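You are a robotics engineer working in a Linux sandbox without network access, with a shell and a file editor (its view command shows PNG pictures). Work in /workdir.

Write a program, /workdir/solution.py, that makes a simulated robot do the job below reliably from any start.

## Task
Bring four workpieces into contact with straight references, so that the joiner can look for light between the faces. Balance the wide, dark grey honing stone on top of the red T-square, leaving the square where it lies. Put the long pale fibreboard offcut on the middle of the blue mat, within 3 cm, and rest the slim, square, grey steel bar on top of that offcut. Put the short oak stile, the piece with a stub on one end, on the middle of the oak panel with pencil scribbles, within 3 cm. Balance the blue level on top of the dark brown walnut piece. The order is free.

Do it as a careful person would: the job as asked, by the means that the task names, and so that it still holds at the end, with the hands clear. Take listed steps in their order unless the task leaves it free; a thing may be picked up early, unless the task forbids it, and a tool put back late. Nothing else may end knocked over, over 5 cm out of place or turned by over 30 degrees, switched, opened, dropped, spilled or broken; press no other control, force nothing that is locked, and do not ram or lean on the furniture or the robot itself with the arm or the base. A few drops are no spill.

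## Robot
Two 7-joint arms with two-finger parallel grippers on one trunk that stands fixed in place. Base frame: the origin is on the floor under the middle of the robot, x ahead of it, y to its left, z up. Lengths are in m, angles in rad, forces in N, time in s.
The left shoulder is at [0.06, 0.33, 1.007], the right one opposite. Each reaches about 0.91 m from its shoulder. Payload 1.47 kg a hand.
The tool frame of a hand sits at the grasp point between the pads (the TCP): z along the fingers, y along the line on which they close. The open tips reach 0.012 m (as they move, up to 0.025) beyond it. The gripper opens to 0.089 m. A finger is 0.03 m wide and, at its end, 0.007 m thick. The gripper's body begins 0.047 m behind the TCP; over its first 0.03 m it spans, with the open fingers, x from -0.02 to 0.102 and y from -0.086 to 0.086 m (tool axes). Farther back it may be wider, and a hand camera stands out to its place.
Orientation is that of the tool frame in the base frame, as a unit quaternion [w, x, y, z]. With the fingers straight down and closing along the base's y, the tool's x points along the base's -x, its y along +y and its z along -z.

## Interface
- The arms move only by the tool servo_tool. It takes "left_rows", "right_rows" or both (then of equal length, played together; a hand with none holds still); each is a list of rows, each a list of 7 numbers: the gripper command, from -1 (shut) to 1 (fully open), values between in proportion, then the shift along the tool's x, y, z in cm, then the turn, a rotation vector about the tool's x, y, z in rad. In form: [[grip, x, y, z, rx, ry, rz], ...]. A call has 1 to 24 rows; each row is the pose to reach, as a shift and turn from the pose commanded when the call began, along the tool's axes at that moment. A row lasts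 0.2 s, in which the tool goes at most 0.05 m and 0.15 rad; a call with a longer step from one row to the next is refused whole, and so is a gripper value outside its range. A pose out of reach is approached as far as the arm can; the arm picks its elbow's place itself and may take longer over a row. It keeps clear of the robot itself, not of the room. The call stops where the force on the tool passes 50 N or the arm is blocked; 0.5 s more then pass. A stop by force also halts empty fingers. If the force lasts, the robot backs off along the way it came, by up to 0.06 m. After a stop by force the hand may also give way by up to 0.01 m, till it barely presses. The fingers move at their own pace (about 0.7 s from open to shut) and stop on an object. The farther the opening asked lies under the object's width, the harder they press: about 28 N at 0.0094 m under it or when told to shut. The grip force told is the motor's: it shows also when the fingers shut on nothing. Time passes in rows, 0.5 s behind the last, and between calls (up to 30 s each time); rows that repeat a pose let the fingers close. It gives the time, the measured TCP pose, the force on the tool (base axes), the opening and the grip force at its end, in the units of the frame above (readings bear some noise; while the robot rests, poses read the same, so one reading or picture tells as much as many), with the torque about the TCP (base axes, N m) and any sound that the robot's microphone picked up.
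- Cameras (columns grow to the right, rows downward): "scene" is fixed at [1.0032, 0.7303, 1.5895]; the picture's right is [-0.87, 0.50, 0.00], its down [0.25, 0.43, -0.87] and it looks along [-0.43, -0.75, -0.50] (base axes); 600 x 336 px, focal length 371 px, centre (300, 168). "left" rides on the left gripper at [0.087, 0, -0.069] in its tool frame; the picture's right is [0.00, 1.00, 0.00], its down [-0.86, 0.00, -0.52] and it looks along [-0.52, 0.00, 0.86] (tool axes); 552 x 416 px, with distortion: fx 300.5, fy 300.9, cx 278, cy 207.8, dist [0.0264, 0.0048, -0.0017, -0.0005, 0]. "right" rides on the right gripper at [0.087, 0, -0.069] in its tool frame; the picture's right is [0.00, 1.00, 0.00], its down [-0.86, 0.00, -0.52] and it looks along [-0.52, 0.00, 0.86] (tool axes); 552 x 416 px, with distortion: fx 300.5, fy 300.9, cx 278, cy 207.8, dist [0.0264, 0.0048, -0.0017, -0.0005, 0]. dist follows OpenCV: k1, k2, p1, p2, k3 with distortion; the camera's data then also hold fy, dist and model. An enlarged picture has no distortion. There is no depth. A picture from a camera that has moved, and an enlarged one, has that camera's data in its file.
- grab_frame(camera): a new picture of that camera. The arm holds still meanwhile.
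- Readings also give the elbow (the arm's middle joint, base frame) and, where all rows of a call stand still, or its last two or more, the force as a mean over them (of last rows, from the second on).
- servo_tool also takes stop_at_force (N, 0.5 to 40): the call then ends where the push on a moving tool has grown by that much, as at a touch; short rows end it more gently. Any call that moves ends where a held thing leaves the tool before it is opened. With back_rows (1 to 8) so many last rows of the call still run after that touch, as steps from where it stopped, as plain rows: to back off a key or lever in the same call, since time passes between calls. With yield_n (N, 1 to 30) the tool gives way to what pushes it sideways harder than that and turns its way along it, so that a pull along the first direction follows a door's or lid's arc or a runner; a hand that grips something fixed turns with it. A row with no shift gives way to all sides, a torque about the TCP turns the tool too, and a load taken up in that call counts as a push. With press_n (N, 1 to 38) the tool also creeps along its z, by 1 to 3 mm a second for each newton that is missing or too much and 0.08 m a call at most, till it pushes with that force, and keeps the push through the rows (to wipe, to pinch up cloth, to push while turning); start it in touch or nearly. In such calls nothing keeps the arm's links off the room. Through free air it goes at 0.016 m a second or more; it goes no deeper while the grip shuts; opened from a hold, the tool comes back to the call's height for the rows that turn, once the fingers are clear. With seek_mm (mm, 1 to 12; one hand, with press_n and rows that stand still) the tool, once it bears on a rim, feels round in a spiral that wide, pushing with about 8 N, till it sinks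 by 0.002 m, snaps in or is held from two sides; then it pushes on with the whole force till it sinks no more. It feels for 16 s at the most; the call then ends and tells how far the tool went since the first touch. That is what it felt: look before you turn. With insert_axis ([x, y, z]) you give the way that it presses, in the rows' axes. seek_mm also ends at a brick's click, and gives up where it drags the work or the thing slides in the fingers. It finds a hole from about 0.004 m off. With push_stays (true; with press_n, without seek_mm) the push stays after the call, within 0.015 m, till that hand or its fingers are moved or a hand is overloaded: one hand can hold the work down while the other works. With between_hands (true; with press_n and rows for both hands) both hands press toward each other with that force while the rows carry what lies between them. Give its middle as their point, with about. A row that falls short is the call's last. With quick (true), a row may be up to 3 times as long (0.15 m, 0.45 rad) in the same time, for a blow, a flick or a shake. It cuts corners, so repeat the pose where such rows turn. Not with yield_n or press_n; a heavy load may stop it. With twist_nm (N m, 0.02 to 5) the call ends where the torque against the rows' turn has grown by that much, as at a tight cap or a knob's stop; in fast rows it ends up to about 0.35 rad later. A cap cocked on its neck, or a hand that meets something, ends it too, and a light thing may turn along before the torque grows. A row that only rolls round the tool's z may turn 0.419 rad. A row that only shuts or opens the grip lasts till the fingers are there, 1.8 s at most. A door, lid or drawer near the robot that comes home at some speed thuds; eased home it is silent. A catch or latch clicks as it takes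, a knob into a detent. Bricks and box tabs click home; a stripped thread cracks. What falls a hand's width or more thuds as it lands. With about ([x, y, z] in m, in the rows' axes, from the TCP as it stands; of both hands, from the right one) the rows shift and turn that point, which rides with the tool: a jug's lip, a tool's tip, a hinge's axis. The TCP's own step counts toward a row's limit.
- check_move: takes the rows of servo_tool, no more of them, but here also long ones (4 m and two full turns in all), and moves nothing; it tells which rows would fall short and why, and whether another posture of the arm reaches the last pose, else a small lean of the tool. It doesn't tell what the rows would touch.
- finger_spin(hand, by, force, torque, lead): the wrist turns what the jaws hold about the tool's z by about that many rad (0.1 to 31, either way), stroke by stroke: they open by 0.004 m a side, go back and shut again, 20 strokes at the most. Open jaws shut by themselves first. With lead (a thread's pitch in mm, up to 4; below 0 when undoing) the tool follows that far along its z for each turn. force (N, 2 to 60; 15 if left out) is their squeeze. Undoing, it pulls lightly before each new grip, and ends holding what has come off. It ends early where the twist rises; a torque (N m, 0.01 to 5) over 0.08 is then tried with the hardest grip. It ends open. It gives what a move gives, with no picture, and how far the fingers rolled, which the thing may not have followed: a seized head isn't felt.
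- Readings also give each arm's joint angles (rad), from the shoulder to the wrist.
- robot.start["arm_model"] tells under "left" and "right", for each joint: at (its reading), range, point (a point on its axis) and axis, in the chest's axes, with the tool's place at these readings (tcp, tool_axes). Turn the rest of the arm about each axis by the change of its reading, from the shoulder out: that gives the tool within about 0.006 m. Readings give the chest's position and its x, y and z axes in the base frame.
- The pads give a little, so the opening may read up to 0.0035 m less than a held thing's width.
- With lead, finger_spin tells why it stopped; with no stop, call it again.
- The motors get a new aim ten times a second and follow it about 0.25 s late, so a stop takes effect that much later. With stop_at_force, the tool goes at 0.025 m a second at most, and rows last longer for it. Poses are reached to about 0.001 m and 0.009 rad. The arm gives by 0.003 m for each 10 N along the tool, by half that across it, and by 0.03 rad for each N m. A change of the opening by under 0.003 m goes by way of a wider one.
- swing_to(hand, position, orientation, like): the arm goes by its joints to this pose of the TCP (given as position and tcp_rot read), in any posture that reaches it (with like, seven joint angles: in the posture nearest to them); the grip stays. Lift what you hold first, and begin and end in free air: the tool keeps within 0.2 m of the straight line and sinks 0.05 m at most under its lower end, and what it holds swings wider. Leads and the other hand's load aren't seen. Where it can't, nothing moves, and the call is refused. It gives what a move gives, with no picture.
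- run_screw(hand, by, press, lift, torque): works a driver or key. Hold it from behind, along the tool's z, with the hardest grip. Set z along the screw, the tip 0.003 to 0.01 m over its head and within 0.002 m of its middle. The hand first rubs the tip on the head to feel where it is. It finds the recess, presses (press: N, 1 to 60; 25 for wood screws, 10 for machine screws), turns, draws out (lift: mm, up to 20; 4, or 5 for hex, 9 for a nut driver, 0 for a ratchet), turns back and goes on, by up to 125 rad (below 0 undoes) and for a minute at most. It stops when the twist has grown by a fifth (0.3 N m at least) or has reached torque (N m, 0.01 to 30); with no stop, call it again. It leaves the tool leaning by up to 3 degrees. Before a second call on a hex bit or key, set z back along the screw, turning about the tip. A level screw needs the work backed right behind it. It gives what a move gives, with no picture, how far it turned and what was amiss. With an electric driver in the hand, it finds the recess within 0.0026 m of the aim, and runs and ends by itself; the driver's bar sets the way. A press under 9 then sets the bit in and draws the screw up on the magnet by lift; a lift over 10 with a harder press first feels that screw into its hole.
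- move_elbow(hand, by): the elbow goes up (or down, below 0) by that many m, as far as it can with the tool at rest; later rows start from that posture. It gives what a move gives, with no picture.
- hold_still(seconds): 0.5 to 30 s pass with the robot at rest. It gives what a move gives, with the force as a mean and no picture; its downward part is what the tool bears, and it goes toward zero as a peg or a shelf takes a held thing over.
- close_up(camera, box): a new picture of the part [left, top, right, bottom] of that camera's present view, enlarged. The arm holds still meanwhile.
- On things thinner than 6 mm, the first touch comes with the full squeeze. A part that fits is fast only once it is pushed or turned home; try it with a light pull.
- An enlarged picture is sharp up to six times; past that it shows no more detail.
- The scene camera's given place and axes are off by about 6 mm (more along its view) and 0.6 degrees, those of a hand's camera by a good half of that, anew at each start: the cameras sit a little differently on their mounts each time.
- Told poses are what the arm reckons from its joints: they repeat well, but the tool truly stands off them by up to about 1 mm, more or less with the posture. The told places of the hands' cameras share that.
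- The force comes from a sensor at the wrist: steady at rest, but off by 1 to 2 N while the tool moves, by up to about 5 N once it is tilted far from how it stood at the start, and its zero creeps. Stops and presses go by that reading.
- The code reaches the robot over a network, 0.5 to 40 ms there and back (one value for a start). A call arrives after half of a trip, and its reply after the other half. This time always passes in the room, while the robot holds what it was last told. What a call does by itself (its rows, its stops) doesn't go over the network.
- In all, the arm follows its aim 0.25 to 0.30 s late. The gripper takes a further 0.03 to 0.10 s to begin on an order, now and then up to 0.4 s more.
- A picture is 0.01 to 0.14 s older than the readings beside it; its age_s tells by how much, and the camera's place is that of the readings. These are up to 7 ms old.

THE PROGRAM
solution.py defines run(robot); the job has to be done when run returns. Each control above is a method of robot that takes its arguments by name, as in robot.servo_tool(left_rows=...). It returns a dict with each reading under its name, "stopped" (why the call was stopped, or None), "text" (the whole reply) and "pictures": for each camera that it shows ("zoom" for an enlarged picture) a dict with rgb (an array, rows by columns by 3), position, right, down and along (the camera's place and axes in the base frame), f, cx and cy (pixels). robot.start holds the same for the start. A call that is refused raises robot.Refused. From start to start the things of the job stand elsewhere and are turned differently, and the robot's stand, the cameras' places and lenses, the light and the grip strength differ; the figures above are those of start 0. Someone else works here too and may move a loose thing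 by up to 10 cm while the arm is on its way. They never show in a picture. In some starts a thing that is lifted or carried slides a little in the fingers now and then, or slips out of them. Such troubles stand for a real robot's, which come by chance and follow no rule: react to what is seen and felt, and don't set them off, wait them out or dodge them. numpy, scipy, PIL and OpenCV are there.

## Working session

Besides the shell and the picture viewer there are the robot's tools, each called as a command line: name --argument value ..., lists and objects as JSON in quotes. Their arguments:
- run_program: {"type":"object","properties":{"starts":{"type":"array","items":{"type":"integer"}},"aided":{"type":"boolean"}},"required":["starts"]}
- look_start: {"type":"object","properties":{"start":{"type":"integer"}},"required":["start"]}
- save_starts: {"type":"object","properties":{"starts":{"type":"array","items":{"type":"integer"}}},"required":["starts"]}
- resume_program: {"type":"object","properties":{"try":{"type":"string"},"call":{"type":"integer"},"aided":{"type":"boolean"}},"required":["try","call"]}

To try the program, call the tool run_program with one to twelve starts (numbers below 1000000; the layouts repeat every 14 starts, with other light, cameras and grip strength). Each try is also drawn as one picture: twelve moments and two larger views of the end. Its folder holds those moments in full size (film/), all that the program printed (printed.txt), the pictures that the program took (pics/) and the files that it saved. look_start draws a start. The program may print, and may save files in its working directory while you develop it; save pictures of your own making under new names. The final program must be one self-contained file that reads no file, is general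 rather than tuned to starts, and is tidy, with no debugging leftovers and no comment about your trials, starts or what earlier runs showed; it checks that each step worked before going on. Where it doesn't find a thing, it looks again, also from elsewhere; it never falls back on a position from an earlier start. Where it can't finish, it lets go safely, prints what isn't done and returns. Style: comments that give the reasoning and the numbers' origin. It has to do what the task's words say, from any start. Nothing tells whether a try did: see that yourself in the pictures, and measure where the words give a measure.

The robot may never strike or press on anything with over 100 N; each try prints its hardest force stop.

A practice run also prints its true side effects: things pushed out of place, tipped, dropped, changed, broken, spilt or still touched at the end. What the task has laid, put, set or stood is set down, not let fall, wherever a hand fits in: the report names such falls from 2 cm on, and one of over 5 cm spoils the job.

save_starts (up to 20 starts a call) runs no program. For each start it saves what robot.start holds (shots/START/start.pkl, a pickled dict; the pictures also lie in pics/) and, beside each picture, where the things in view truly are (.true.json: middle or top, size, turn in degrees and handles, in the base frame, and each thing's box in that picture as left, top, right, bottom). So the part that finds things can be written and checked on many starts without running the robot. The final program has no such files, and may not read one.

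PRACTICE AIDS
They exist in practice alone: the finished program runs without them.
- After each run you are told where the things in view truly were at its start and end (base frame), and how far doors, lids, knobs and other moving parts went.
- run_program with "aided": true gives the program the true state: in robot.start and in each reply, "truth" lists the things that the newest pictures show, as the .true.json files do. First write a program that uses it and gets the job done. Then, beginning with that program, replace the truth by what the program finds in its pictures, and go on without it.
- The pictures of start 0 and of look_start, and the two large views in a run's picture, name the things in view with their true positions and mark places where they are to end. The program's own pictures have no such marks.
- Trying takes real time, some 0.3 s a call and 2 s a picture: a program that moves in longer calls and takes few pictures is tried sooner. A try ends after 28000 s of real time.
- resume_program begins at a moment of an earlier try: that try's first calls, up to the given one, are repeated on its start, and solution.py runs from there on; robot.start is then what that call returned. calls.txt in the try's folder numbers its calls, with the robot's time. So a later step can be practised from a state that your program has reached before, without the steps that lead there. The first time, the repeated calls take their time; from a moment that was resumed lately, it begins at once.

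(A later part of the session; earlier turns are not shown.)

```bash
cd /workdir; cat > dev/kin.py <<'EOF'
import numpy as np
from scipy.spatial.transform import Rotation as Rot
class Arm:
    def __init__(s, start, side):
        m=start['arm_model'][side]
        C=np.array(start['chest axes']).T; c=np.array(start['chest position'])
        s.q0=np.array(m['at']); s.rng=np.array(m['range'])
        s.P=np.array(m['point'])@C.T+c; s.A=np.array(m['axis'])@C.T
        s.A/=np.linalg.norm(s.A,axis=1)[:,None]
        s.tcp=C@np.array(m['tcp'])+c; s.R=C@np.array(m['tool_axes']).T
    def fk(s,q):
        R=np.eye(3); t=np.zeros(3); P=[];A=[]
        Rs=Rot.from_rotvec(s.A*(q-s.q0)[:,None]).as_matrix()
        for i in range(7):
            P.append(R@s.P[i]+t); A.append(R@s.A[i])
            t=t+R@(s.P[i]-Rs[i]@s.P[i]); R=R@Rs[i]
        return R@s.tcp+t,R@s.R,np.array(P),np.array(A)
    def ik(s,p,R,q,n=200):
        q=np.array(q,float)
        for _ in range(n):
            pp,RR,P,A=s.fk(q)
            e=np.r_[p-pp,0.3*Rot.from_matrix(R@RR.T).as_rotvec()]
            if np.linalg.norm(e)<2e-4: break
            J=np.vstack([np.cross(A,pp-P).T,0.3*A.T])
            dq=J.T@np.linalg.solve(J@J.T+1e-4*np.eye(6),e)
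            q=np.clip(q+dq*min(1,0.3/np.abs(dq).max()),s.rng[:,0],s.rng[:,1])
        return q,np.linalg.norm(e)
def tool(yaw,tilt):
    d=np.array([np.cos(yaw),np.sin(yaw),0]); up=np.array([0,0,1.])
    z=np.sin(tilt)*d-np.cos(tilt)*up; x=np.cos(tilt)*d+np.sin(tilt)*up
    return np.column_stack([x,np.cross(z,x),z])
EOF
python3 -c "
import sys; sys.path.insert(0,'dev')
from kin import *; import pickle
np.set_printoptions(precision=3,suppress=True)
st=pickle.load(open('shots/0/start.pkl','rb'))
for side,sg in (('left',1),('right',-1)):
    a=Arm(st,side)
    p,R,P,A=a.fk(np.zeros(7)); print(p,R,P,A,sep='\n')
    print(a.ik(np.array([.31,.33*sg,1.43]),tool(0,np.radians(56)),[0,-.8,0,1,0,1,0]))
"
cat > solution.py <<'EOF'
import numpy as np, pickle
from scipy.spatial.transform import Rotation as Rot
def tool(yaw,tilt):
    d=np.array([np.cos(yaw),np.sin(yaw),0]); up=np.array([0,0,1.])
    z=np.sin(tilt)*d-np.cos(tilt)*up; x=np.cos(tilt)*d+np.sin(tilt)*up
    return np.column_stack([x,np.cross(z,x),z])
def quat(R): return [float(v) for v in np.roll(Rot.from_matrix(R).as_quat(),1)]
def run(robot):
    for side,sg in (('left',1),('right',-1)):
        r=robot.swing_to(hand=side,position=[.31,.33*sg,1.43],orientation=quat(tool(0,np.radians(56))),like=[0,-.8,0,1.3,0,1,0])
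        print(r['text']); print(list(r))
    for side in ('left','right'):
        r=robot.grab_frame(camera=side); print(list(r), r['text'])
    r=robot.grab_frame(camera='scene')
    r=robot.hold_still(seconds=0.5)
    p=np.array(r['right_position']); R=Rot.from_quat(np.roll(r['right_tcp_rot'],-1)).as_matrix()
    def row(p2,R2): return [1]+[float(v) for v in np.r_[R.T@(np.array(p2)-p)*100,Rot.from_matrix(R.T@R2).as_rotvec()]]
    for tilt,xs in ((0,(0.66,0.68,0.69,0.70,0.71,0.72)),(30,(0.80,0.82,0.83,0.84,0.85,0.86)),(60,(0.9,0.92,0.93,0.94,0.95,0.96))):
        c=robot.check_move(right_rows=[row([x,-.33,1.075],tool(0,np.radians(tilt))) for x in (0.49,)+xs])
        print(tilt,{k:v for k,v in c.items() if k!='pictures'})
    r=robot.servo_tool(right_rows=[[0,0,0,0,0,0,0]]); print(list(r),list(r['pictures']),r['text'])
EOF
```

```text
[-0.041  0.33   1.889]
[[-1. -0. -0.]
 [ 0. -1. -0.]
 [-0. -0.  1.]]
[[ 0.06   0.33   1.007]
 [ 0.06   0.33   1.007]
 [ 0.06   0.33   1.3  ]
 [ 0.112  0.33   1.3  ]
 [ 0.035  0.33   1.643]
 [ 0.035  0.33   1.643]
 [-0.041  0.33   1.74 ]]
[[ 0.  0. -1.]
 [ 0.  1.  0.]
 [ 0. -0. -1.]
 [ 0.  1. -0.]
 [ 0. -0. -1.]
 [ 0.  1. -0.]
 [ 0.  0. -1.]]
(array([ 0.   , -0.939, -0.   ,  1.797, -0.   ,  1.306, -0.   ]), np.float64(9.543170666617066e-06))
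[-0.041 -0.33   1.889]
[[-1. -0.  0.]
 [ 0. -1.  0.]
 [ 0.  0.  1.]]
[[ 0.06  -0.33   1.007]
 [ 0.06  -0.33   1.007]
 [ 0.06  -0.33   1.3  ]
 [ 0.112 -0.33   1.3  ]
 [ 0.035 -0.33   1.643]
 [ 0.035 -0.33   1.643]
 [-0.041 -0.33   1.74 ]]
[[ 0.  0.  1.]
 [ 0.  1.  0.]
 [-0. -0.  1.]
 [ 0.  1. -0.]
 [ 0.  0.  1.]
 [ 0.  1. -0.]
 [ 0.  0.  1.]]
(array([ 0.   , -0.939,  0.   ,  1.797, -0.   ,  1.306,  0.   ]), np.float64(9.518251361221049e-06))
```

run_program --starts '[0]' --aided true

```text
start 0: the program ran to its end; ended at 18 s after 10 calls; force stops 0; side effects: none; picture: runs/002_start0/film.png
truly, at the start (base frame, m): honing stone middle [0.528, 0.017, 1.05], turned -158.0 degrees; long t-square middle [0.695, -0.19, 1.044], turned -90.0 degrees; fibreboard offcut middle [0.582, 0.26, 1.055], turned -90.0 degrees; top side of the mat top [0.74, 0.25, 1.044], turned -90.0 degrees; steel parallel block middle [0.565, -0.17, 1.051], turned -90.0 degrees; tenoned oak stile middle [0.522, -0.27, 1.055], turned -90.0 degrees; pencilled oak panel middle [0.915, -0.228, 1.05], turned -84.0 degrees; pocket level middle [0.58, -0.37, 1.051], turned -90.0 degrees; walnut sample block middle [0.581, -0.528, 1.052], turned -118.0 degrees
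truly, at the end (base frame, m): honing stone middle [0.528, 0.017, 1.05], turned -158.0 degrees; long t-square middle [0.695, -0.19, 1.044], turned -90.0 degrees; fibreboard offcut middle [0.582, 0.26, 1.055], turned -90.0 degrees; top side of the mat top [0.74, 0.25, 1.044], turned -90.0 degrees; steel parallel block middle [0.565, -0.17, 1.051], turned -90.0 degrees; tenoned oak stile middle [0.522, -0.27, 1.055], turned -90.0 degrees; pencilled oak panel middle [0.915, -0.228, 1.05], turned -84.0 degrees; pocket level middle [0.58, -0.37, 1.051], turned -90.0 degrees; walnut sample block middle [0.581, -0.528, 1.052], turned -118.0 degrees
w': -158.0, 'tilt': 0, 'foot_top_z': [1.04, 1.06]}, {'name': 'long t-square', 'centre': [0.695, -0.19, 1.044], 'size': [0.504, 0.01, 0.17], 'yaw': -90.0, 'tilt': 90, 'foot_top_z': [1.037, 1.05]}, {'name': 'fibreboard offcut', 'centre': [0.582, 0.26, 1.055], 'size': [0.2, 0.07, 0.03], 'yaw': -90.0, 'tilt': 0, 'foot_top_z': [1.04, 1.07]}, {'name': 'top side of the mat', 'top': [0.74, 0.25, 1.044], 'size': [0.32, 0.2], 'yaw': -90.0}, {'name': 'steel parallel block', 'centre': [0.565, -0.17, 1.051], 'size': [0.024, 0.022, 0.15], 'yaw': -90.0, 'tilt': 90, 'foot_top_z': [1.04, 1.062]}, {'name': 'tenoned oak stile', 'centre': [0.522, -0.27, 1.055], 'size': [0.04, 0.03, 0.115], 'yaw': -90.0, 'tilt': 90, 'foot_top_z': [1.04, 1.07]}, {'name': 'pencilled oak panel', 'centre': [0.915, -0.228, 1.05], 'size': [0.26, 0.14, 0.02], 'yaw': -84.0, 'tilt': 0, 'foot_top_z': [1.04, 1.06]}, {'name': 'pocket level', 'centre': [0.58, -0.37, 1.051], 'size': [0.028, 0.022, 0.2], 'yaw': -90.0, 'tilt': 90, 'foot_top_z': [1.04, 1.062]}, {'name': 'walnut sample block', 'centre': [0.581, -0.528, 1.052], 'size': [0.08, 0.16, 0.024], 'yaw': -118.0, 'tilt': 0, 'foot_top_z':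 [1.04, 1.064]}]}
['stopped', 'text', 't', 'left_position', 'left_tcp_rot', 'left_ft_force', 'left_mean force', 'left_moment', 'left_grip_width', 'left_grasp_force', 'left_joint angles', 'left_elbow', 'right_position', 'right_tcp_rot', 'right_ft_force', 'right_mean force', 'right_moment', 'right_grip_width', 'right_grasp_force', 'right_joint angles', 'right_elbow', "right joints allow a turn about the tool's z of", 'chest position', 'chest axes', 'truth', 'pictures'] [] t: 17.9
left_position: [0.3101, 0.3297, 1.4299]
left_tcp_rot: [-0.001, 0.883, -0.001, 0.469]
left_ft_force: [-0.3, 0.1, 0.2]
left_mean force: [-0.21, 0.13, 0.07]
left_moment: [-0.01, 0.01, -0.02]
left_grip_width: 0.0888
left_grasp_force: 0.0
left_joint angles: [-0.864, -0.333, 0.183, 0.918, -2.546, -1.655, 2.815]
left_elbow: [0.037, 0.2881, 1.301]
right_position: [0.31, -0.3297, 1.43]
right_tcp_rot: [0.0, 0.883, -0.002, 0.47]
right_ft_force: [0.2, -0.3, -0.7]
right_mean force: [0.12, -0.22, -0.74]
right_moment: [0.04, -0.06, 0.03]
right_grip_width: 0.0448
right_grasp_force: 0.1
right_joint angles: [-0.857, -0.339, 0.175, 0.927, -2.543, -1.649, 2.817]
right_elbow: [0.0349, -0.287, 1.3009]
right joints allow a turn about the tool's z of: [0.175, -6.109]
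chest position: [-0.0001, -0.0001, 1.007]
chest axes: [[1.0, 0.0, 0.0], [0.0, 1.0, 0.0], [0.0, 0.0, 1.0]]
```

```bash
cd /workdir; ls runs/002_start0 runs/002_start0/*/; cat runs/002_start0/calls.txt; sed "s/'truth': .*//" runs/002_start0/printed.txt | grep -v -E "^(chest|.*_moment|.*_grasp|.*_elbow|.*_grip_w|.*ft_force)" | cut -c1-1500 | head -70; cat runs/002_start0/pics/*left.json | cut -c1-500
```

```text
runs/002_start0:
calls.txt
film
film.png
pics
printed.txt
solution.py

runs/002_start0/film/:
00_0s.png
01_0s.png
02_8s.png
03_8s.png
04_8s.png
05_16s.png
06_16s.png
07_16s.png
08_16s.png
09_16s.png
10_18s.png
11_18s.png

runs/002_start0/pics/:
000_left.json
000_left.png
000_right.json
000_right.png
000_scene.json
000_scene.png
005_left.json
005_left.png
006_right.json
006_right.png
007_scene.json
007_scene.png
1 8.2 s swing_to
2 15.7 s swing_to
3 15.7 s grab_frame
4 15.7 s grab_frame
5 15.7 s grab_frame
6 16.7 s hold_still
7 16.7 s check_move
8 16.7 s check_move
9 16.7 s check_move
10 17.9 s servo_tool
t: 8.2
left_position: [0.31, 0.3297, 1.43]
left_tcp_rot: [-0.001, 0.883, -0.001, 0.469]
left_joint angles: [-0.864, -0.333, 0.182, 0.918, -2.546, -1.655, 2.817]
right_position: [0.3529, -0.1709, 1.226]
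right_tcp_rot: [0.001, 0.0, 1.0, -0.001]
right_joint angles: [1.166, -0.4, -0.445, 1.62, -0.178, 1.881, -2.443]
t: 15.7
left_position: [0.3101, 0.3298, 1.4298]
left_tcp_rot: [-0.001, 0.883, -0.001, 0.469]
left_joint angles: [-0.864, -0.333, 0.183, 0.918, -2.546, -1.655, 2.815]
right_position: [0.31, -0.3299, 1.4299]
right_tcp_rot: [0.0, 0.882, -0.001, 0.47]
right_joint angles: [-0.859, -0.339, 0.175, 0.927, -2.543, -1.649, 2.817]
['stopped', 'text', 'taken', 'truth', 'pictures'] taken
['stopped', 'text', 'taken', 'truth', 'pictures'] taken
0 {'stopped': None, 'text': 'right hand would fall short: row 2, 3, 4, 5, 6, 7 (row 2: joint 1, 6, 7 at its end (1 is at the shoulder); short by 0.127 m and 0.0 rad; no clear posture reaches the last pose from here; it does with the tool turned by [0.0, -0.262, 0.0] rad about the base axes)', 'right hand would fall short': 'row 2, 3, 4, 5, 6, 7 (row 2: joint 1, 6, 7 at its end (1 is at the shoulder); short by 0.127 m and 0.0 rad; no clear posture reaches the last pose from here; it does with the tool turned by [0.0, -0.262, 0.0] rad about the base axes)', 
30 {'stopped': None, 'text': 'right hand would fall short: row 2, 3, 4, 5, 6, 7 (row 2: the arm is stretched; short by 0.113 m and 0.0 rad; no clear posture reaches the last pose from here; it does with the tool turned by [0.0, -0.262, 0.0] rad about the base axes)', 'right hand would fall short': 'row 2, 3, 4, 5, 6, 7 (row 2: the arm is stretched; short by 0.113 m and 0.0 rad; no clear posture reaches the last pose from here; it does with the tool turned by [0.0, -0.262, 0.0] rad about the base axes)', 
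60 {'stopped': None, 'text': 'right hand would fall short: row 7 (row 7: the arm is stretched; short by 0.011 m and 0.0 rad; no clear posture reaches the last pose from here)', 'right hand would fall short': 'row 7 (row 7: the arm is stretched; short by 0.011 m and 0.0 rad; no clear posture reaches the last pose from here)', 
left_position: [0.3101, 0.3297, 1.4299]
left_tcp_rot: [-0.001, 0.883, -0.001, 0.469]
left_mean force: [-0.21, 0.13, 0.07]
left_joint angles: [-0.864, -0.333, 0.183, 0.918, -2.546, -1.655, 2.815]
right_position: [0.31, -0.3297, 1.43]
right_tcp_rot: [0.0, 0.883, -0.002, 0.47]
right_mean force: [0.12, -0.22, -0.74]
right_joint angles: [-0.857, -0.339, 0.175, 0.927, -2.543, -1.649, 2.817]
right joints allow a turn about the tool's z of: [0.175, -6.109]
{"position": [0.2287, 0.0598, 1.3433], "right": [-0.0006, 1.0, -0.0], "down": [0.8564, 0.0006, 0.5163], "along": [0.5163, 0.0003, -0.8564], "f": 300.5, "cx": 278.0, "cy": 207.8, "fy": 300.9, "dist": [0.0264, 0.0048, -0.0017, -0.0005, 0], "model": "radial", "age_s": 0.052}{"position": [0.302, 0.3291, 1.5406], "right": [0.0006, -1.0, -0.0033], "down": [-0.9084, 0.0009, -0.4179], "along": [0.4179, 0.0033, -0.9084], "f": 300.5, "cx": 278.0, "cy": 207.8, "fy": 300.9, "dist": [0.0264, 0.0048, -0.0017,
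```

View /workdir/runs/002_start0/film.png

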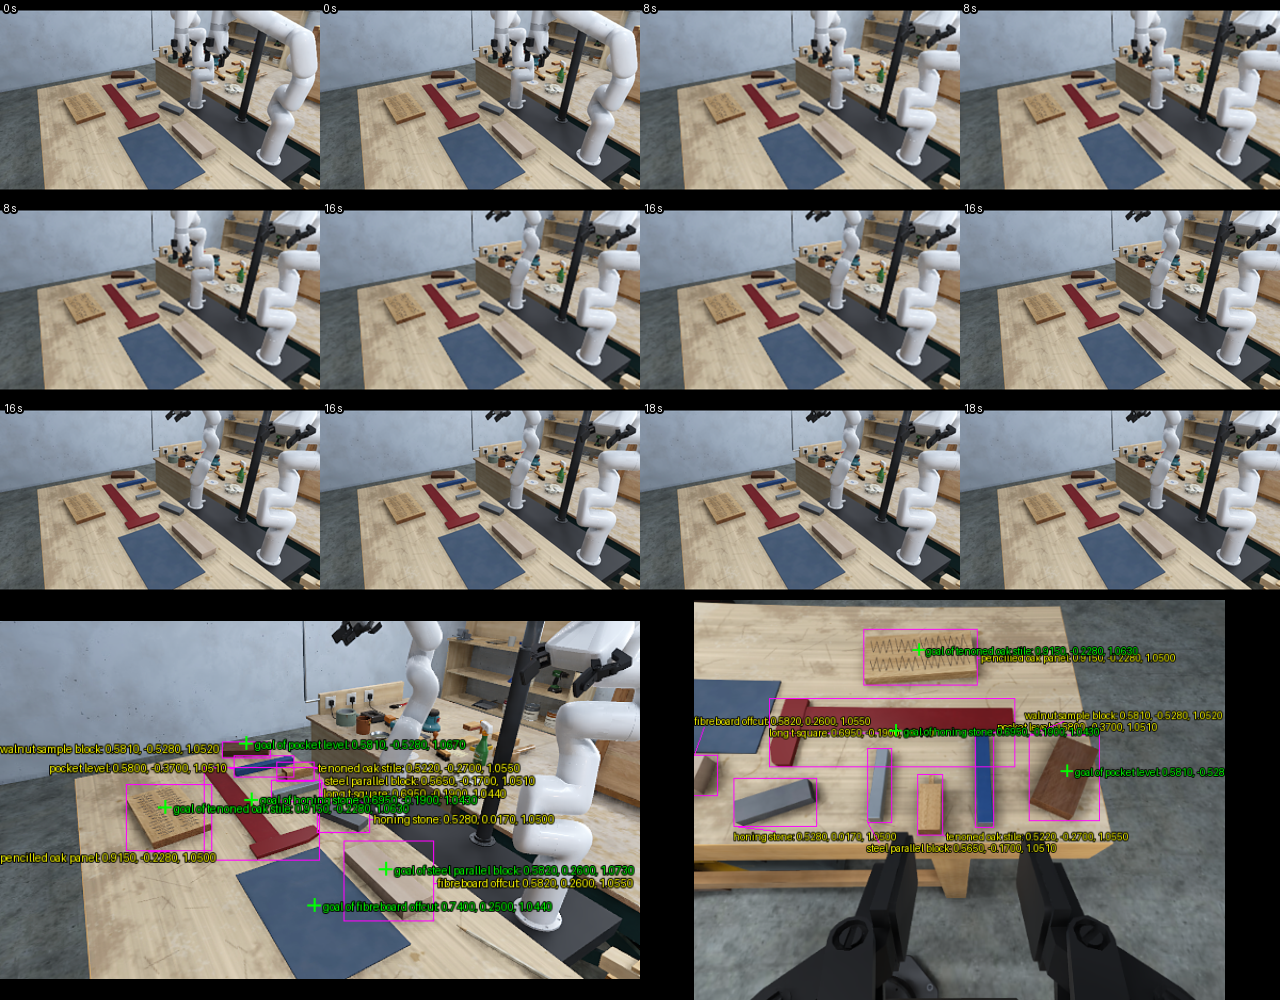

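```bash
cd /workdir; cat > dev/mot.py <<'EOF'
import numpy as np, pickle
from scipy.spatial.transform import Rotation as Rot
np.set_printoptions(precision=3,suppress=True,linewidth=200)
def tool(yaw,tilt):
    d=np.array([np.cos(yaw),np.sin(yaw),0]); up=np.array([0,0,1.])
    z=np.sin(tilt)*d-np.cos(tilt)*up; x=np.cos(tilt)*d+np.sin(tilt)*up
    return np.column_stack([x,np.cross(z,x),z])
def quat(R): return [float(v) for v in np.roll(Rot.from_matrix(R).as_quat(),1)]
D=np.radians
class Hand:
    def __init__(s,robot,side):
        s.robot=robot; s.side=side; s.r=robot.start; s.g=1.; s.sg=1 if side=='left' else -1
    @property
    def p(s): return np.array(s.r[s.side+'_position'])
    @property
    def R(s): return Rot.from_quat(np.roll(s.r[s.side+'_tcp_rot'],-1)).as_matrix()
    @property
    def q(s): return np.array(s.r[s.side+'_joint angles'])
    def row(s,p2,R2): return [s.g]+[float(v) for v in np.r_[s.R.T@(np.array(p2)-s.p)*100,Rot.from_matrix(s.R.T@R2).as_rotvec()]]
    def servo(s,rows,**k):
        s.r=s.robot.servo_tool(**{s.side+'_rows':rows},**k)
        if s.r['stopped']: print('stopped',s.r['stopped'])
    def go(s,p,R,**k):
        while True:
            row=np.array(s.row(p,R)); n=int(max(np.linalg.norm(row[1:4])/4,np.linalg.norm(row[4:])/.13))+1
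            s.servo([[s.g]+list(map(float,row[1:]*(i+1)/n)) for i in range(min(n,24))],**k)
            if n<=24 or s.r['stopped']: break
    def roll(s,a):
        n=int(abs(a)/.35)+1
        s.servo([[s.g,0,0,0,0,0,a*(i+1)/n] for i in range(n)])
    def home(s):
        s.go([.31,.33*s.sg,1.43],tool(0,D(56)))
    def unfold(s):
        s.go([.33,.33*s.sg,1.33],s.R)
        s.roll(-s.sg*np.pi*1.0 * -1 if s.side=='right' and False else (np.pi if s.side=='right' else -np.pi))
        s.home()
EOF
cat dev/mot.py > solution.py; cat >> solution.py <<'EOF'
def run(robot):
    H={s:Hand(robot,s) for s in ('left','right')}
    for s,h in H.items():
        h.unfold(); print(s,h.p,h.q,h.r['t'])
        h.r=robot.swing_to(hand=s,position=[.31,.33*h.sg,1.43],orientation=quat(tool(0,D(56))),like=[0,-.939,0,1.797,0,1.306,0]); print(s,h.p,h.q,h.r['t'])
    for side in ('left','right'):
        r=robot.grab_frame(camera=side)
    h=H['right']
    for tilt,xs in ((0,(0.66,0.68,0.69,0.70,0.71,0.72)),(30,(0.80,0.82,0.83,0.84,0.85,0.86)),(60,(0.9,0.92,0.93,0.94,0.95,0.96))):
        c=robot.check_move(right_rows=[h.row([x,-.33,1.075],tool(0,np.radians(tilt))) for x in (0.49,)+xs])
        print(tilt,c['text'])
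    for p,y,t in (([.49,-.27,1.2],0,60),([.49,-.27,1.13],0,60),([.7,-.27,1.15],0,60),([.9,-.22,1.15],7,60),([.92,-.22,1.12],7,60),([.7,-.27,1.2],0,30),([.56,0.0,1.15],90,15),([.56,0.0,1.15],-30,15),([.56,-.2,1.15],-90,15),([.69,-.2,1.15],-90,0)):
        h.go(p,tool(D(y),D(t))); print(p,y,t,h.p-p,h.q,h.r['right_elbow'],h.r['right_ft_force'],h.r['t'])
        robot.grab_frame(camera='scene')
    h.go([.7,-.4,1.2],tool(0,0))
    r=robot.grab_frame(camera='scene'); c=r['pictures']['scene']
    v=h.p+[0,0,.08]-c['position']; u=c['cx']+c['f']*v@c['right']/(v@c['along']); w=c['cy']+c['f']*v@c['down']/(v@c['along'])
    box=[int(u-110),max(0,int(w-100)),int(u+110),int(w+100)]
    robot.close_up(camera='scene',box=box)
    h.go([.7,-.4,1.2],tool(D(-80),0))
    for g in (1,0,-1):
        h.g=g; h.servo([[g,0,0,0,0,0,0]]); r=robot.close_up(camera='scene',box=box); robot.grab_frame(camera='right')
    print({k:(v.shape if k=='rgb' else v) for k,v in r['pictures']['zoom'].items()})
    h.home(); print(h.q)
    r=robot.close_up(camera='right',box=[200,130,340,250])
    print({k:(v.shape if k=='rgb' else v) for k,v in r['pictures']['zoom'].items()})
EOF
```

```text
(no output)
```

run_program --starts '[1]' --aided true

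```text
start 1: the program ran to its end; ended at 42 s after 48 calls; force stops 0; side effects: none; picture: runs/003_start1/film.png
truly, at the start (base frame, m): honing stone middle [0.499, -0.052, 1.05], turned 154.0 degrees; long t-square middle [0.695, -0.19, 1.044], turned -90.0 degrees; fibreboard offcut middle [0.513, 0.311, 1.055], turned -90.0 degrees; top side of the mat top [0.74, 0.25, 1.044], turned -90.0 degrees; steel parallel block middle [0.565, -0.17, 1.051], turned -90.0 degrees; tenoned oak stile middle [0.522, -0.27, 1.055], turned -90.0 degrees; pencilled oak panel middle [0.92, -0.275, 1.05], turned 71.0 degrees; pocket level middle [0.58, -0.37, 1.051], turned -90.0 degrees; walnut sample block middle [0.563, -0.506, 1.052], turned -94.0 degrees; non-slip mat middle [0.74, 0.25, 1.042], turned -90.0 degrees
truly, at the end (base frame, m): honing stone middle [0.499, -0.052, 1.05], turned 154.0 degrees; long t-square middle [0.695, -0.19, 1.044], turned -90.0 degrees; fibreboard offcut middle [0.513, 0.311, 1.055], turned -90.0 degrees; top side of the mat top [0.74, 0.25, 1.044], turned -90.0 degrees; steel parallel block middle [0.565, -0.17, 1.051], turned -90.0 degrees; tenoned oak stile middle [0.522, -0.27, 1.055], turned -90.0 degrees; pencilled oak panel middle [0.92, -0.275, 1.05], turned 71.0 degrees; pocket level middle [0.58, -0.37, 1.051], turned -90.0 degrees; walnut sample block middle [0.563, -0.506, 1.052], turned -94.0 degrees
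 0.006 m and 0.0 rad; no clear posture reaches the last pose from here; it does with the tool turned by [0.0, -0.262, 0.0] rad about the base axes)
30 right hand would fall short: row 7 (row 7: the arm is stretched; short by 0.009 m and 0.0 rad; no clear posture reaches the last pose from here; it does with the tool turned by [0.0, -0.262, 0.0] rad about the base axes)
60 right hand would fall short: row 7 (row 7: the arm is stretched; short by 0.012 m and 0.0 rad; no clear posture reaches the last pose from here)
[0.49, -0.27, 1.2] 0 60 [ 0.    -0.001  0.001] [-0.061 -0.791  0.194  2.546  0.012  0.337  0.148] [-0.1111, -0.3091, 1.2501] [0.0, 0.7, -0.6] 16.3
[0.49, -0.27, 1.13] 0 60 [-0. -0. -0.] [-0.084 -0.771  0.241  2.742  0.007  0.11   0.182] [-0.1062, -0.3039, 1.2531] [0.4, -0.4, -0.7] 17.2
[0.7, -0.27, 1.15] 0 60 [ 0.001  0.001 -0.001] [-0.7    0.009  0.75   2.021 -0.55   0.084  0.564] [0.1139, -0.3291, 1.2999] [0.1, 0.0, -0.8] 19.1
[0.9, -0.22, 1.15] 7 60 [-0.001 -0.001  0.002] [-0.192  0.887  0.675  0.859 -0.836  0.504  0.386] [0.3151, -0.3459, 1.16] [-0.7, 0.3, -0.4] 20.8
[0.92, -0.22, 1.12] 7 60 [-0.001  0.001  0.005] [-0.122  1.016  0.66   0.693 -0.826  0.515  0.312] [0.3329, -0.3311, 1.126] [-0.7, -0.1, 0.8] 21.6
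[0.7, -0.27, 1.2] 0 30 [ 0.001  0.    -0.004] [-0.597  0.33   0.922  1.29  -0.412  1.147  0.309] [0.1871, -0.366, 1.2738] [-0.2, -0.1, -0.5] 23.3
[0.56, 0.0, 1.15] 90 15 [-0.    -0.     0.001] [-0.164  0.623  1.178  1.025 -0.394  1.614 -0.761] [0.253, -0.313, 1.2329] [-0.4, 0.1, -0.4] 26.4
[0.56, 0.0, 1.15] -30 15 [0.    0.001 0.   ] [ 0.291  0.518  0.705  0.942 -0.602  1.723  1.332] [0.223, -0.246, 1.242] [0.1, 0.3, 0.0] 30.4
[0.56, -0.2, 1.15] -90 15 [ 0. -0. -0.] [-0.019  0.309  0.534  1.161 -0.396  1.824  1.997] [0.1932, -0.306, 1.2718] [0.5, 0.4, 0.1] 32.7
[0.69, -0.2, 1.15] -90 0 [-0.057  0.    -0.001] [ 0.183  0.794  0.454  0.34  -0.473  2.07   1.864] [0.294, -0.2631, 1.179] [0.3, 1.1, 0.2] 34.0
{'position': array([ 0.819, -1.046,  1.474]), 'right': array([0.974, 0.225, 0.   ]), 'down': array([ 0.082, -0.354, -0.932]), 'along': array([-0.21 ,  0.908, -0.363]), 'f': 748.6, 'cx': 291.6, 'cy': 238.6, 'age_s': 0.019, 'rgb': (336, 600, 3)}
[ 0.133 -0.942 -0.014  1.799 -0.113  1.309  0.086]
{'position': array([ 0.302, -0.328,  1.54 ]), 'right': array([ 0.002, -1.   ,  0.002]), 'down': array([-0.906, -0.003, -0.423]), 'along': array([ 0.423, -0.001, -0.906]), 'f': 1047.7, 'cx': 303.5, 'cy': 270.1, 'age_s': 0.024, 'rgb': (417, 552, 3)}
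```

```bash
cd /workdir; head -5 runs/003_start1/printed.txt | cut -c1-400; ls runs/003_start1/pics | grep png | tr '\n' ' '; cat > dev/mont.py <<'EOF'
import sys,cv2,numpy as np
def mont(ims,out,cols=3,w=552,h=None):
    h=h or max(int(i.shape[0]*w/i.shape[1]) for i in ims)
    t=[]
    for i in ims:
        s=min(w/i.shape[1],h/i.shape[0]); j=cv2.resize(i,None,fx=s,fy=s,interpolation=cv2.INTER_AREA if s<1 else cv2.INTER_CUBIC)[:h,:w]
        c=np.zeros((h,w,3),np.uint8); c[:j.shape[0],:j.shape[1]]=j; t.append(c)
    while len(t)%cols: t.append(np.zeros((h,w,3),np.uint8))
    cv2.imwrite(out,np.vstack([np.hstack(t[i:i+cols]) for i in range(0,len(t),cols)]))
if __name__=='__main__':
    mont([cv2.imread(f) for f in sys.argv[3:]],'dev/m.png',int(sys.argv[1]),int(sys.argv[2]))
EOF
cd runs/003_start1/pics; f=$(ls *zoom.png | head -4); s=$(ls *scene.png | sed -n '3p;6p'); cd /workdir; python3 dev/mont.py 2 600 $(for x in $s $f; do echo runs/003_start1/pics/$x; done)
```

```text
left [0.31  0.33  1.429] [ 0.136 -0.937 -0.021  1.792 -0.112  1.316  0.089] 6.2
left [0.31 0.33 1.43] [-0.002 -0.937  0.002  1.794  0.     1.312 -0.002] 7.1
right [ 0.31 -0.33  1.43] [ 0.288 -0.942 -0.037  1.792 -0.243  1.332  0.185] 13.1
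right [ 0.31 -0.33  1.43] [-0.002 -0.939  0.     1.796  0.002  1.307 -0.002] 14.1
0 right hand would fall short: row 6, 7 (row 6: the arm is stretched; short by 0.006 m and 0.0 rad; no clear posture reaches the last pose from here; it does with the tool turned by [0.0, -0.262, 0.0] rad about the base axes)
000_left.png 000_right.png 000_scene.png 011_left.png 012_right.png 017_scene.png 019_scene.png 021_scene.png 023_scene.png 025_scene.png 027_scene.png 029_scene.png 031_scene.png 033_scene.png 035_scene.png 037_scene.png 038_zoom.png 041_zoom.png 042_right.png 044_zoom.png 045_right.png 047_zoom.png 048_right.png 051_zoom.png 
```

View /workdir/dev/m.png

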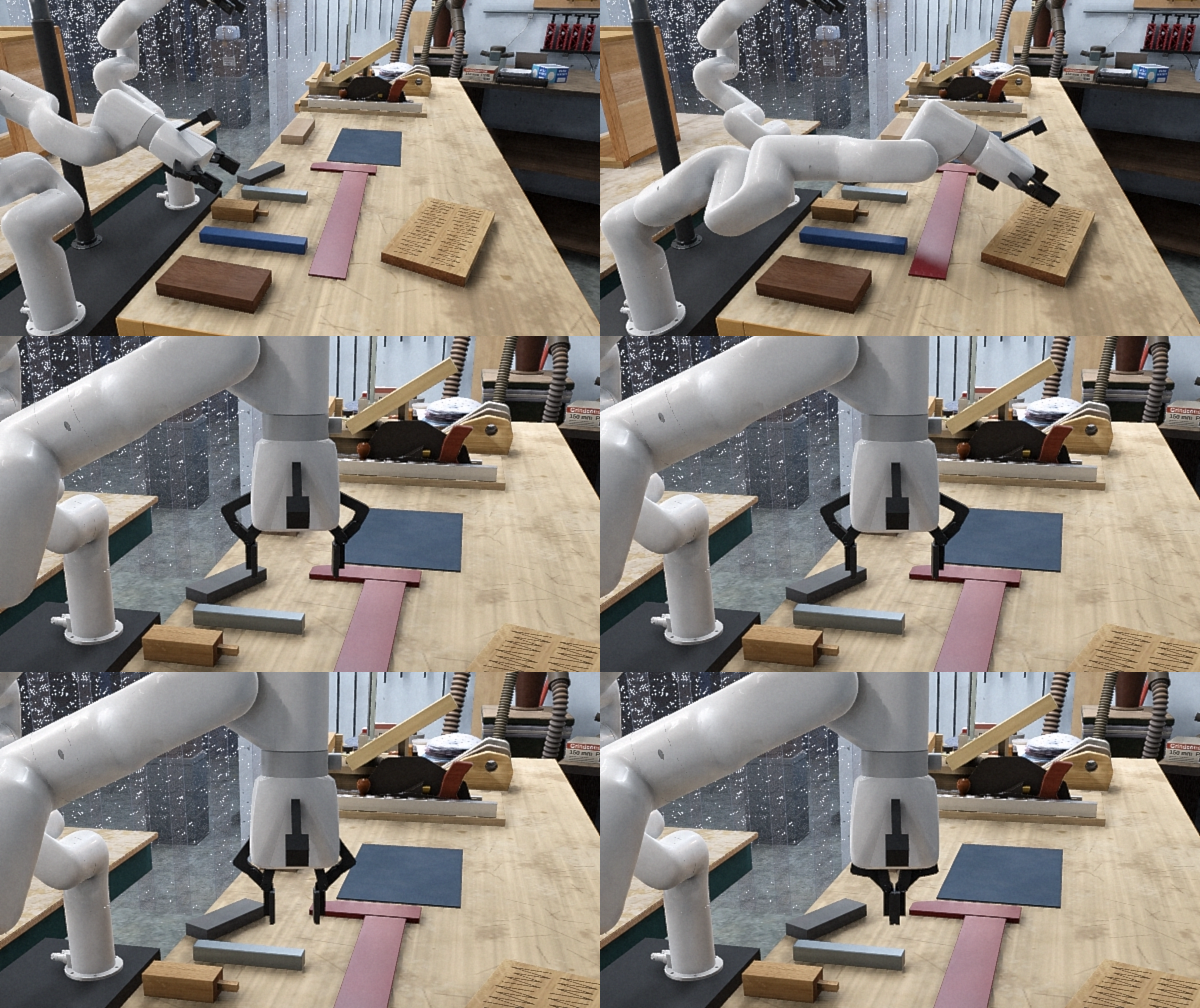

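```bash
cd /workdir; cat dev/mot.py > solution.py; cat >> solution.py <<'EOF'
def px(c,p):
    v=np.array(p)-c['position']; return c['cx']+c['f']*v@c['right']/(v@c['along']), c['cy']+c['f']*v@c['down']/(v@c['along'])
def run(robot):
    H={s:Hand(robot,s) for s in ('left','right')}
    for s,h in H.items(): h.unfold()
    h=H['right']; c=robot.start['pictures']['scene']; out=[]
    p=np.array([.62,-.3,1.2]); v=p+[0,0,.05]-c['position']; y=v/np.linalg.norm(v); z=np.array([0,0,-1.]); z=z-y*(y@z); z/=np.linalg.norm(z)
    R=np.column_stack([np.cross(-y,z),-y,z])
    u,w=px(c,p-z*.06); box=[int(u-110),max(0,int(w-62)),int(u+110),int(w+62)]
    for RR in (R,R@Rot.from_rotvec([0,0,-np.pi/2]).as_matrix()):
        h.go(p,RR); h.go(p,RR); print(h.p,h.q)
        for g in (1,0,-1):
            h.g=g; h.servo([[g,0,0,0,0,0,0]]); r=robot.close_up(camera='scene',box=box); out.append((h.p,h.R,h.r['right_grip_width'],r['pictures']['zoom']))
    h.g=1
    h.go(p,tool(0,D(31)))
    o2=[]
    for p,y,t in (([.62,-.05,1.2],0,31),([.5,-.27,1.15],0,31),([.62,-.3,1.2],0,31),([.56,-.02,1.12],0,60)):
        h.go(p,tool(D(y),D(t))); o2.append(robot.grab_frame(camera='right')['pictures']['right'])
    pickle.dump((out,o2),open('geo.pkl','wb'))
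EOF
```

```text
(no output)
```

run_program --starts '[1]' --aided true

```text
start 1: the program ran to its end; ended at 40 s after 31 calls; force stops 0; side effects: none; picture: runs/004_start1/film.png
truly, at the start (base frame, m): honing stone middle [0.499, -0.052, 1.05], turned 154.0 degrees; long t-square middle [0.695, -0.19, 1.044], turned -90.0 degrees; fibreboard offcut middle [0.513, 0.311, 1.055], turned -90.0 degrees; top side of the mat top [0.74, 0.25, 1.044], turned -90.0 degrees; steel parallel block middle [0.565, -0.17, 1.051], turned -90.0 degrees; tenoned oak stile middle [0.522, -0.27, 1.055], turned -90.0 degrees; pencilled oak panel middle [0.92, -0.275, 1.05], turned 71.0 degrees; pocket level middle [0.58, -0.37, 1.051], turned -90.0 degrees; walnut sample block middle [0.563, -0.506, 1.052], turned -94.0 degrees; non-slip mat middle [0.74, 0.25, 1.042], turned -90.0 degrees
truly, at the end (base frame, m): honing stone middle [0.499, -0.052, 1.05], turned 154.0 degrees; long t-square middle [0.695, -0.19, 1.044], turned -90.0 degrees; fibreboard offcut middle [0.513, 0.311, 1.055], turned -90.0 degrees; top side of the mat top [0.74, 0.25, 1.044], turned -90.0 degrees; steel parallel block middle [0.565, -0.17, 1.051], turned -90.0 degrees; tenoned oak stile middle [0.522, -0.27, 1.055], turned -90.0 degrees; pencilled oak panel middle [0.92, -0.275, 1.05], turned 71.0 degrees; pocket level middle [0.58, -0.37, 1.051], turned -90.0 degrees; walnut sample block middle [0.563, -0.506, 1.052], turned -94.0 degrees; non-slip mat middle [0.74, 0.25, 1.042], turned -90.0 degrees
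[ 0.62  -0.3    1.198] [ 0.278  0.468 -0.173  0.773 -0.211  1.864 -0.201]
[ 0.62 -0.3   1.2 ] [ 0.171  0.466  0.035  0.763 -0.318  1.88  -1.731]
```

```bash
cd /workdir; ls runs/004_start1; cat > dev/geo.py <<'EOF'
import pickle,numpy as np,cv2,sys
sys.path.insert(0,'dev'); from mont import mont
out,o2=pickle.load(open('runs/004_start1/geo.pkl','rb'))
def proj(c,P):
    v=P-c['position']; d=v@c['along']; x=v@c['right']/d; y=v@c['down']/d
    if 'dist' in c:
        k1,k2,p1,p2,k3=c['dist']; r=x*x+y*y; s=1+k1*r+k2*r*r
        x,y=x*s+2*p1*x*y+p2*(r+2*x*x),y*s+p1*(r+2*y*y)+2*p2*x*y
    return c['cx']+c['f']*x,c['cy']+c.get('fy',c['f'])*y
def rect(c,o,a,b,ar,br,res):
    A,B=np.meshgrid(np.arange(*ar,res),np.arange(*br,res))
    u,v=proj(c,o+A[...,None]*a+B[...,None]*b)
    im=cv2.remap(c['rgb'][...,::-1],(u-.5).astype('f4'),(v-.5).astype('f4'),cv2.INTER_CUBIC).copy()
    ov=im.copy()
    for t in np.arange(np.ceil(ar[0]/.02)*.02,ar[1],.02):
        x=int(round((t-ar[0])/res)); cv2.line(ov,(x,0),(x,9999),(0,255,0)); cv2.putText(im,f'{t*1000:.0f}',(x+1,10),0,.35,(0,0,255))
    for t in np.arange(np.ceil(br[0]/.02)*.02,br[1],.02):
        y=int(round((t-br[0])/res)); cv2.line(ov,(0,y),(9999,y),(0,255,0)); cv2.putText(im,f'{t*1000:.0f}',(0,y-1),0,.35,(0,0,255))
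    return cv2.addWeighted(im,.75,ov,.25,0)
ims=[]
for i in (0,2,3,4):
    p,R,w,c=out[i]; ims.append(rect(c,p,R[:,0 if i<3 else 1],R[:,2],(-.11,.11),(-.18,.04),.0004))
mont(ims,'dev/m.png',2,550)
a=rect(o2[0],np.array([.695,-.19,1.05]),np.array([0,-1,0]),np.array([-1,0,0]),(-.28,-.06),(-.11,.11),.0004)
b=rect(o2[1],np.array([.5225,-.27,1.07]),np.array([0,-1,0]),np.array([-1,0,0]),(-.11,.11),(-.11,.11),.0004)
mont([a,b,o2[2]['rgb'][...,::-1],o2[3]['rgb'][...,::-1]],'dev/m2.png',2,550)
EOF
python3 dev/geo.py
```

```text
calls.txt
film
film.png
geo.pkl
pics
printed.txt
solution.py
```

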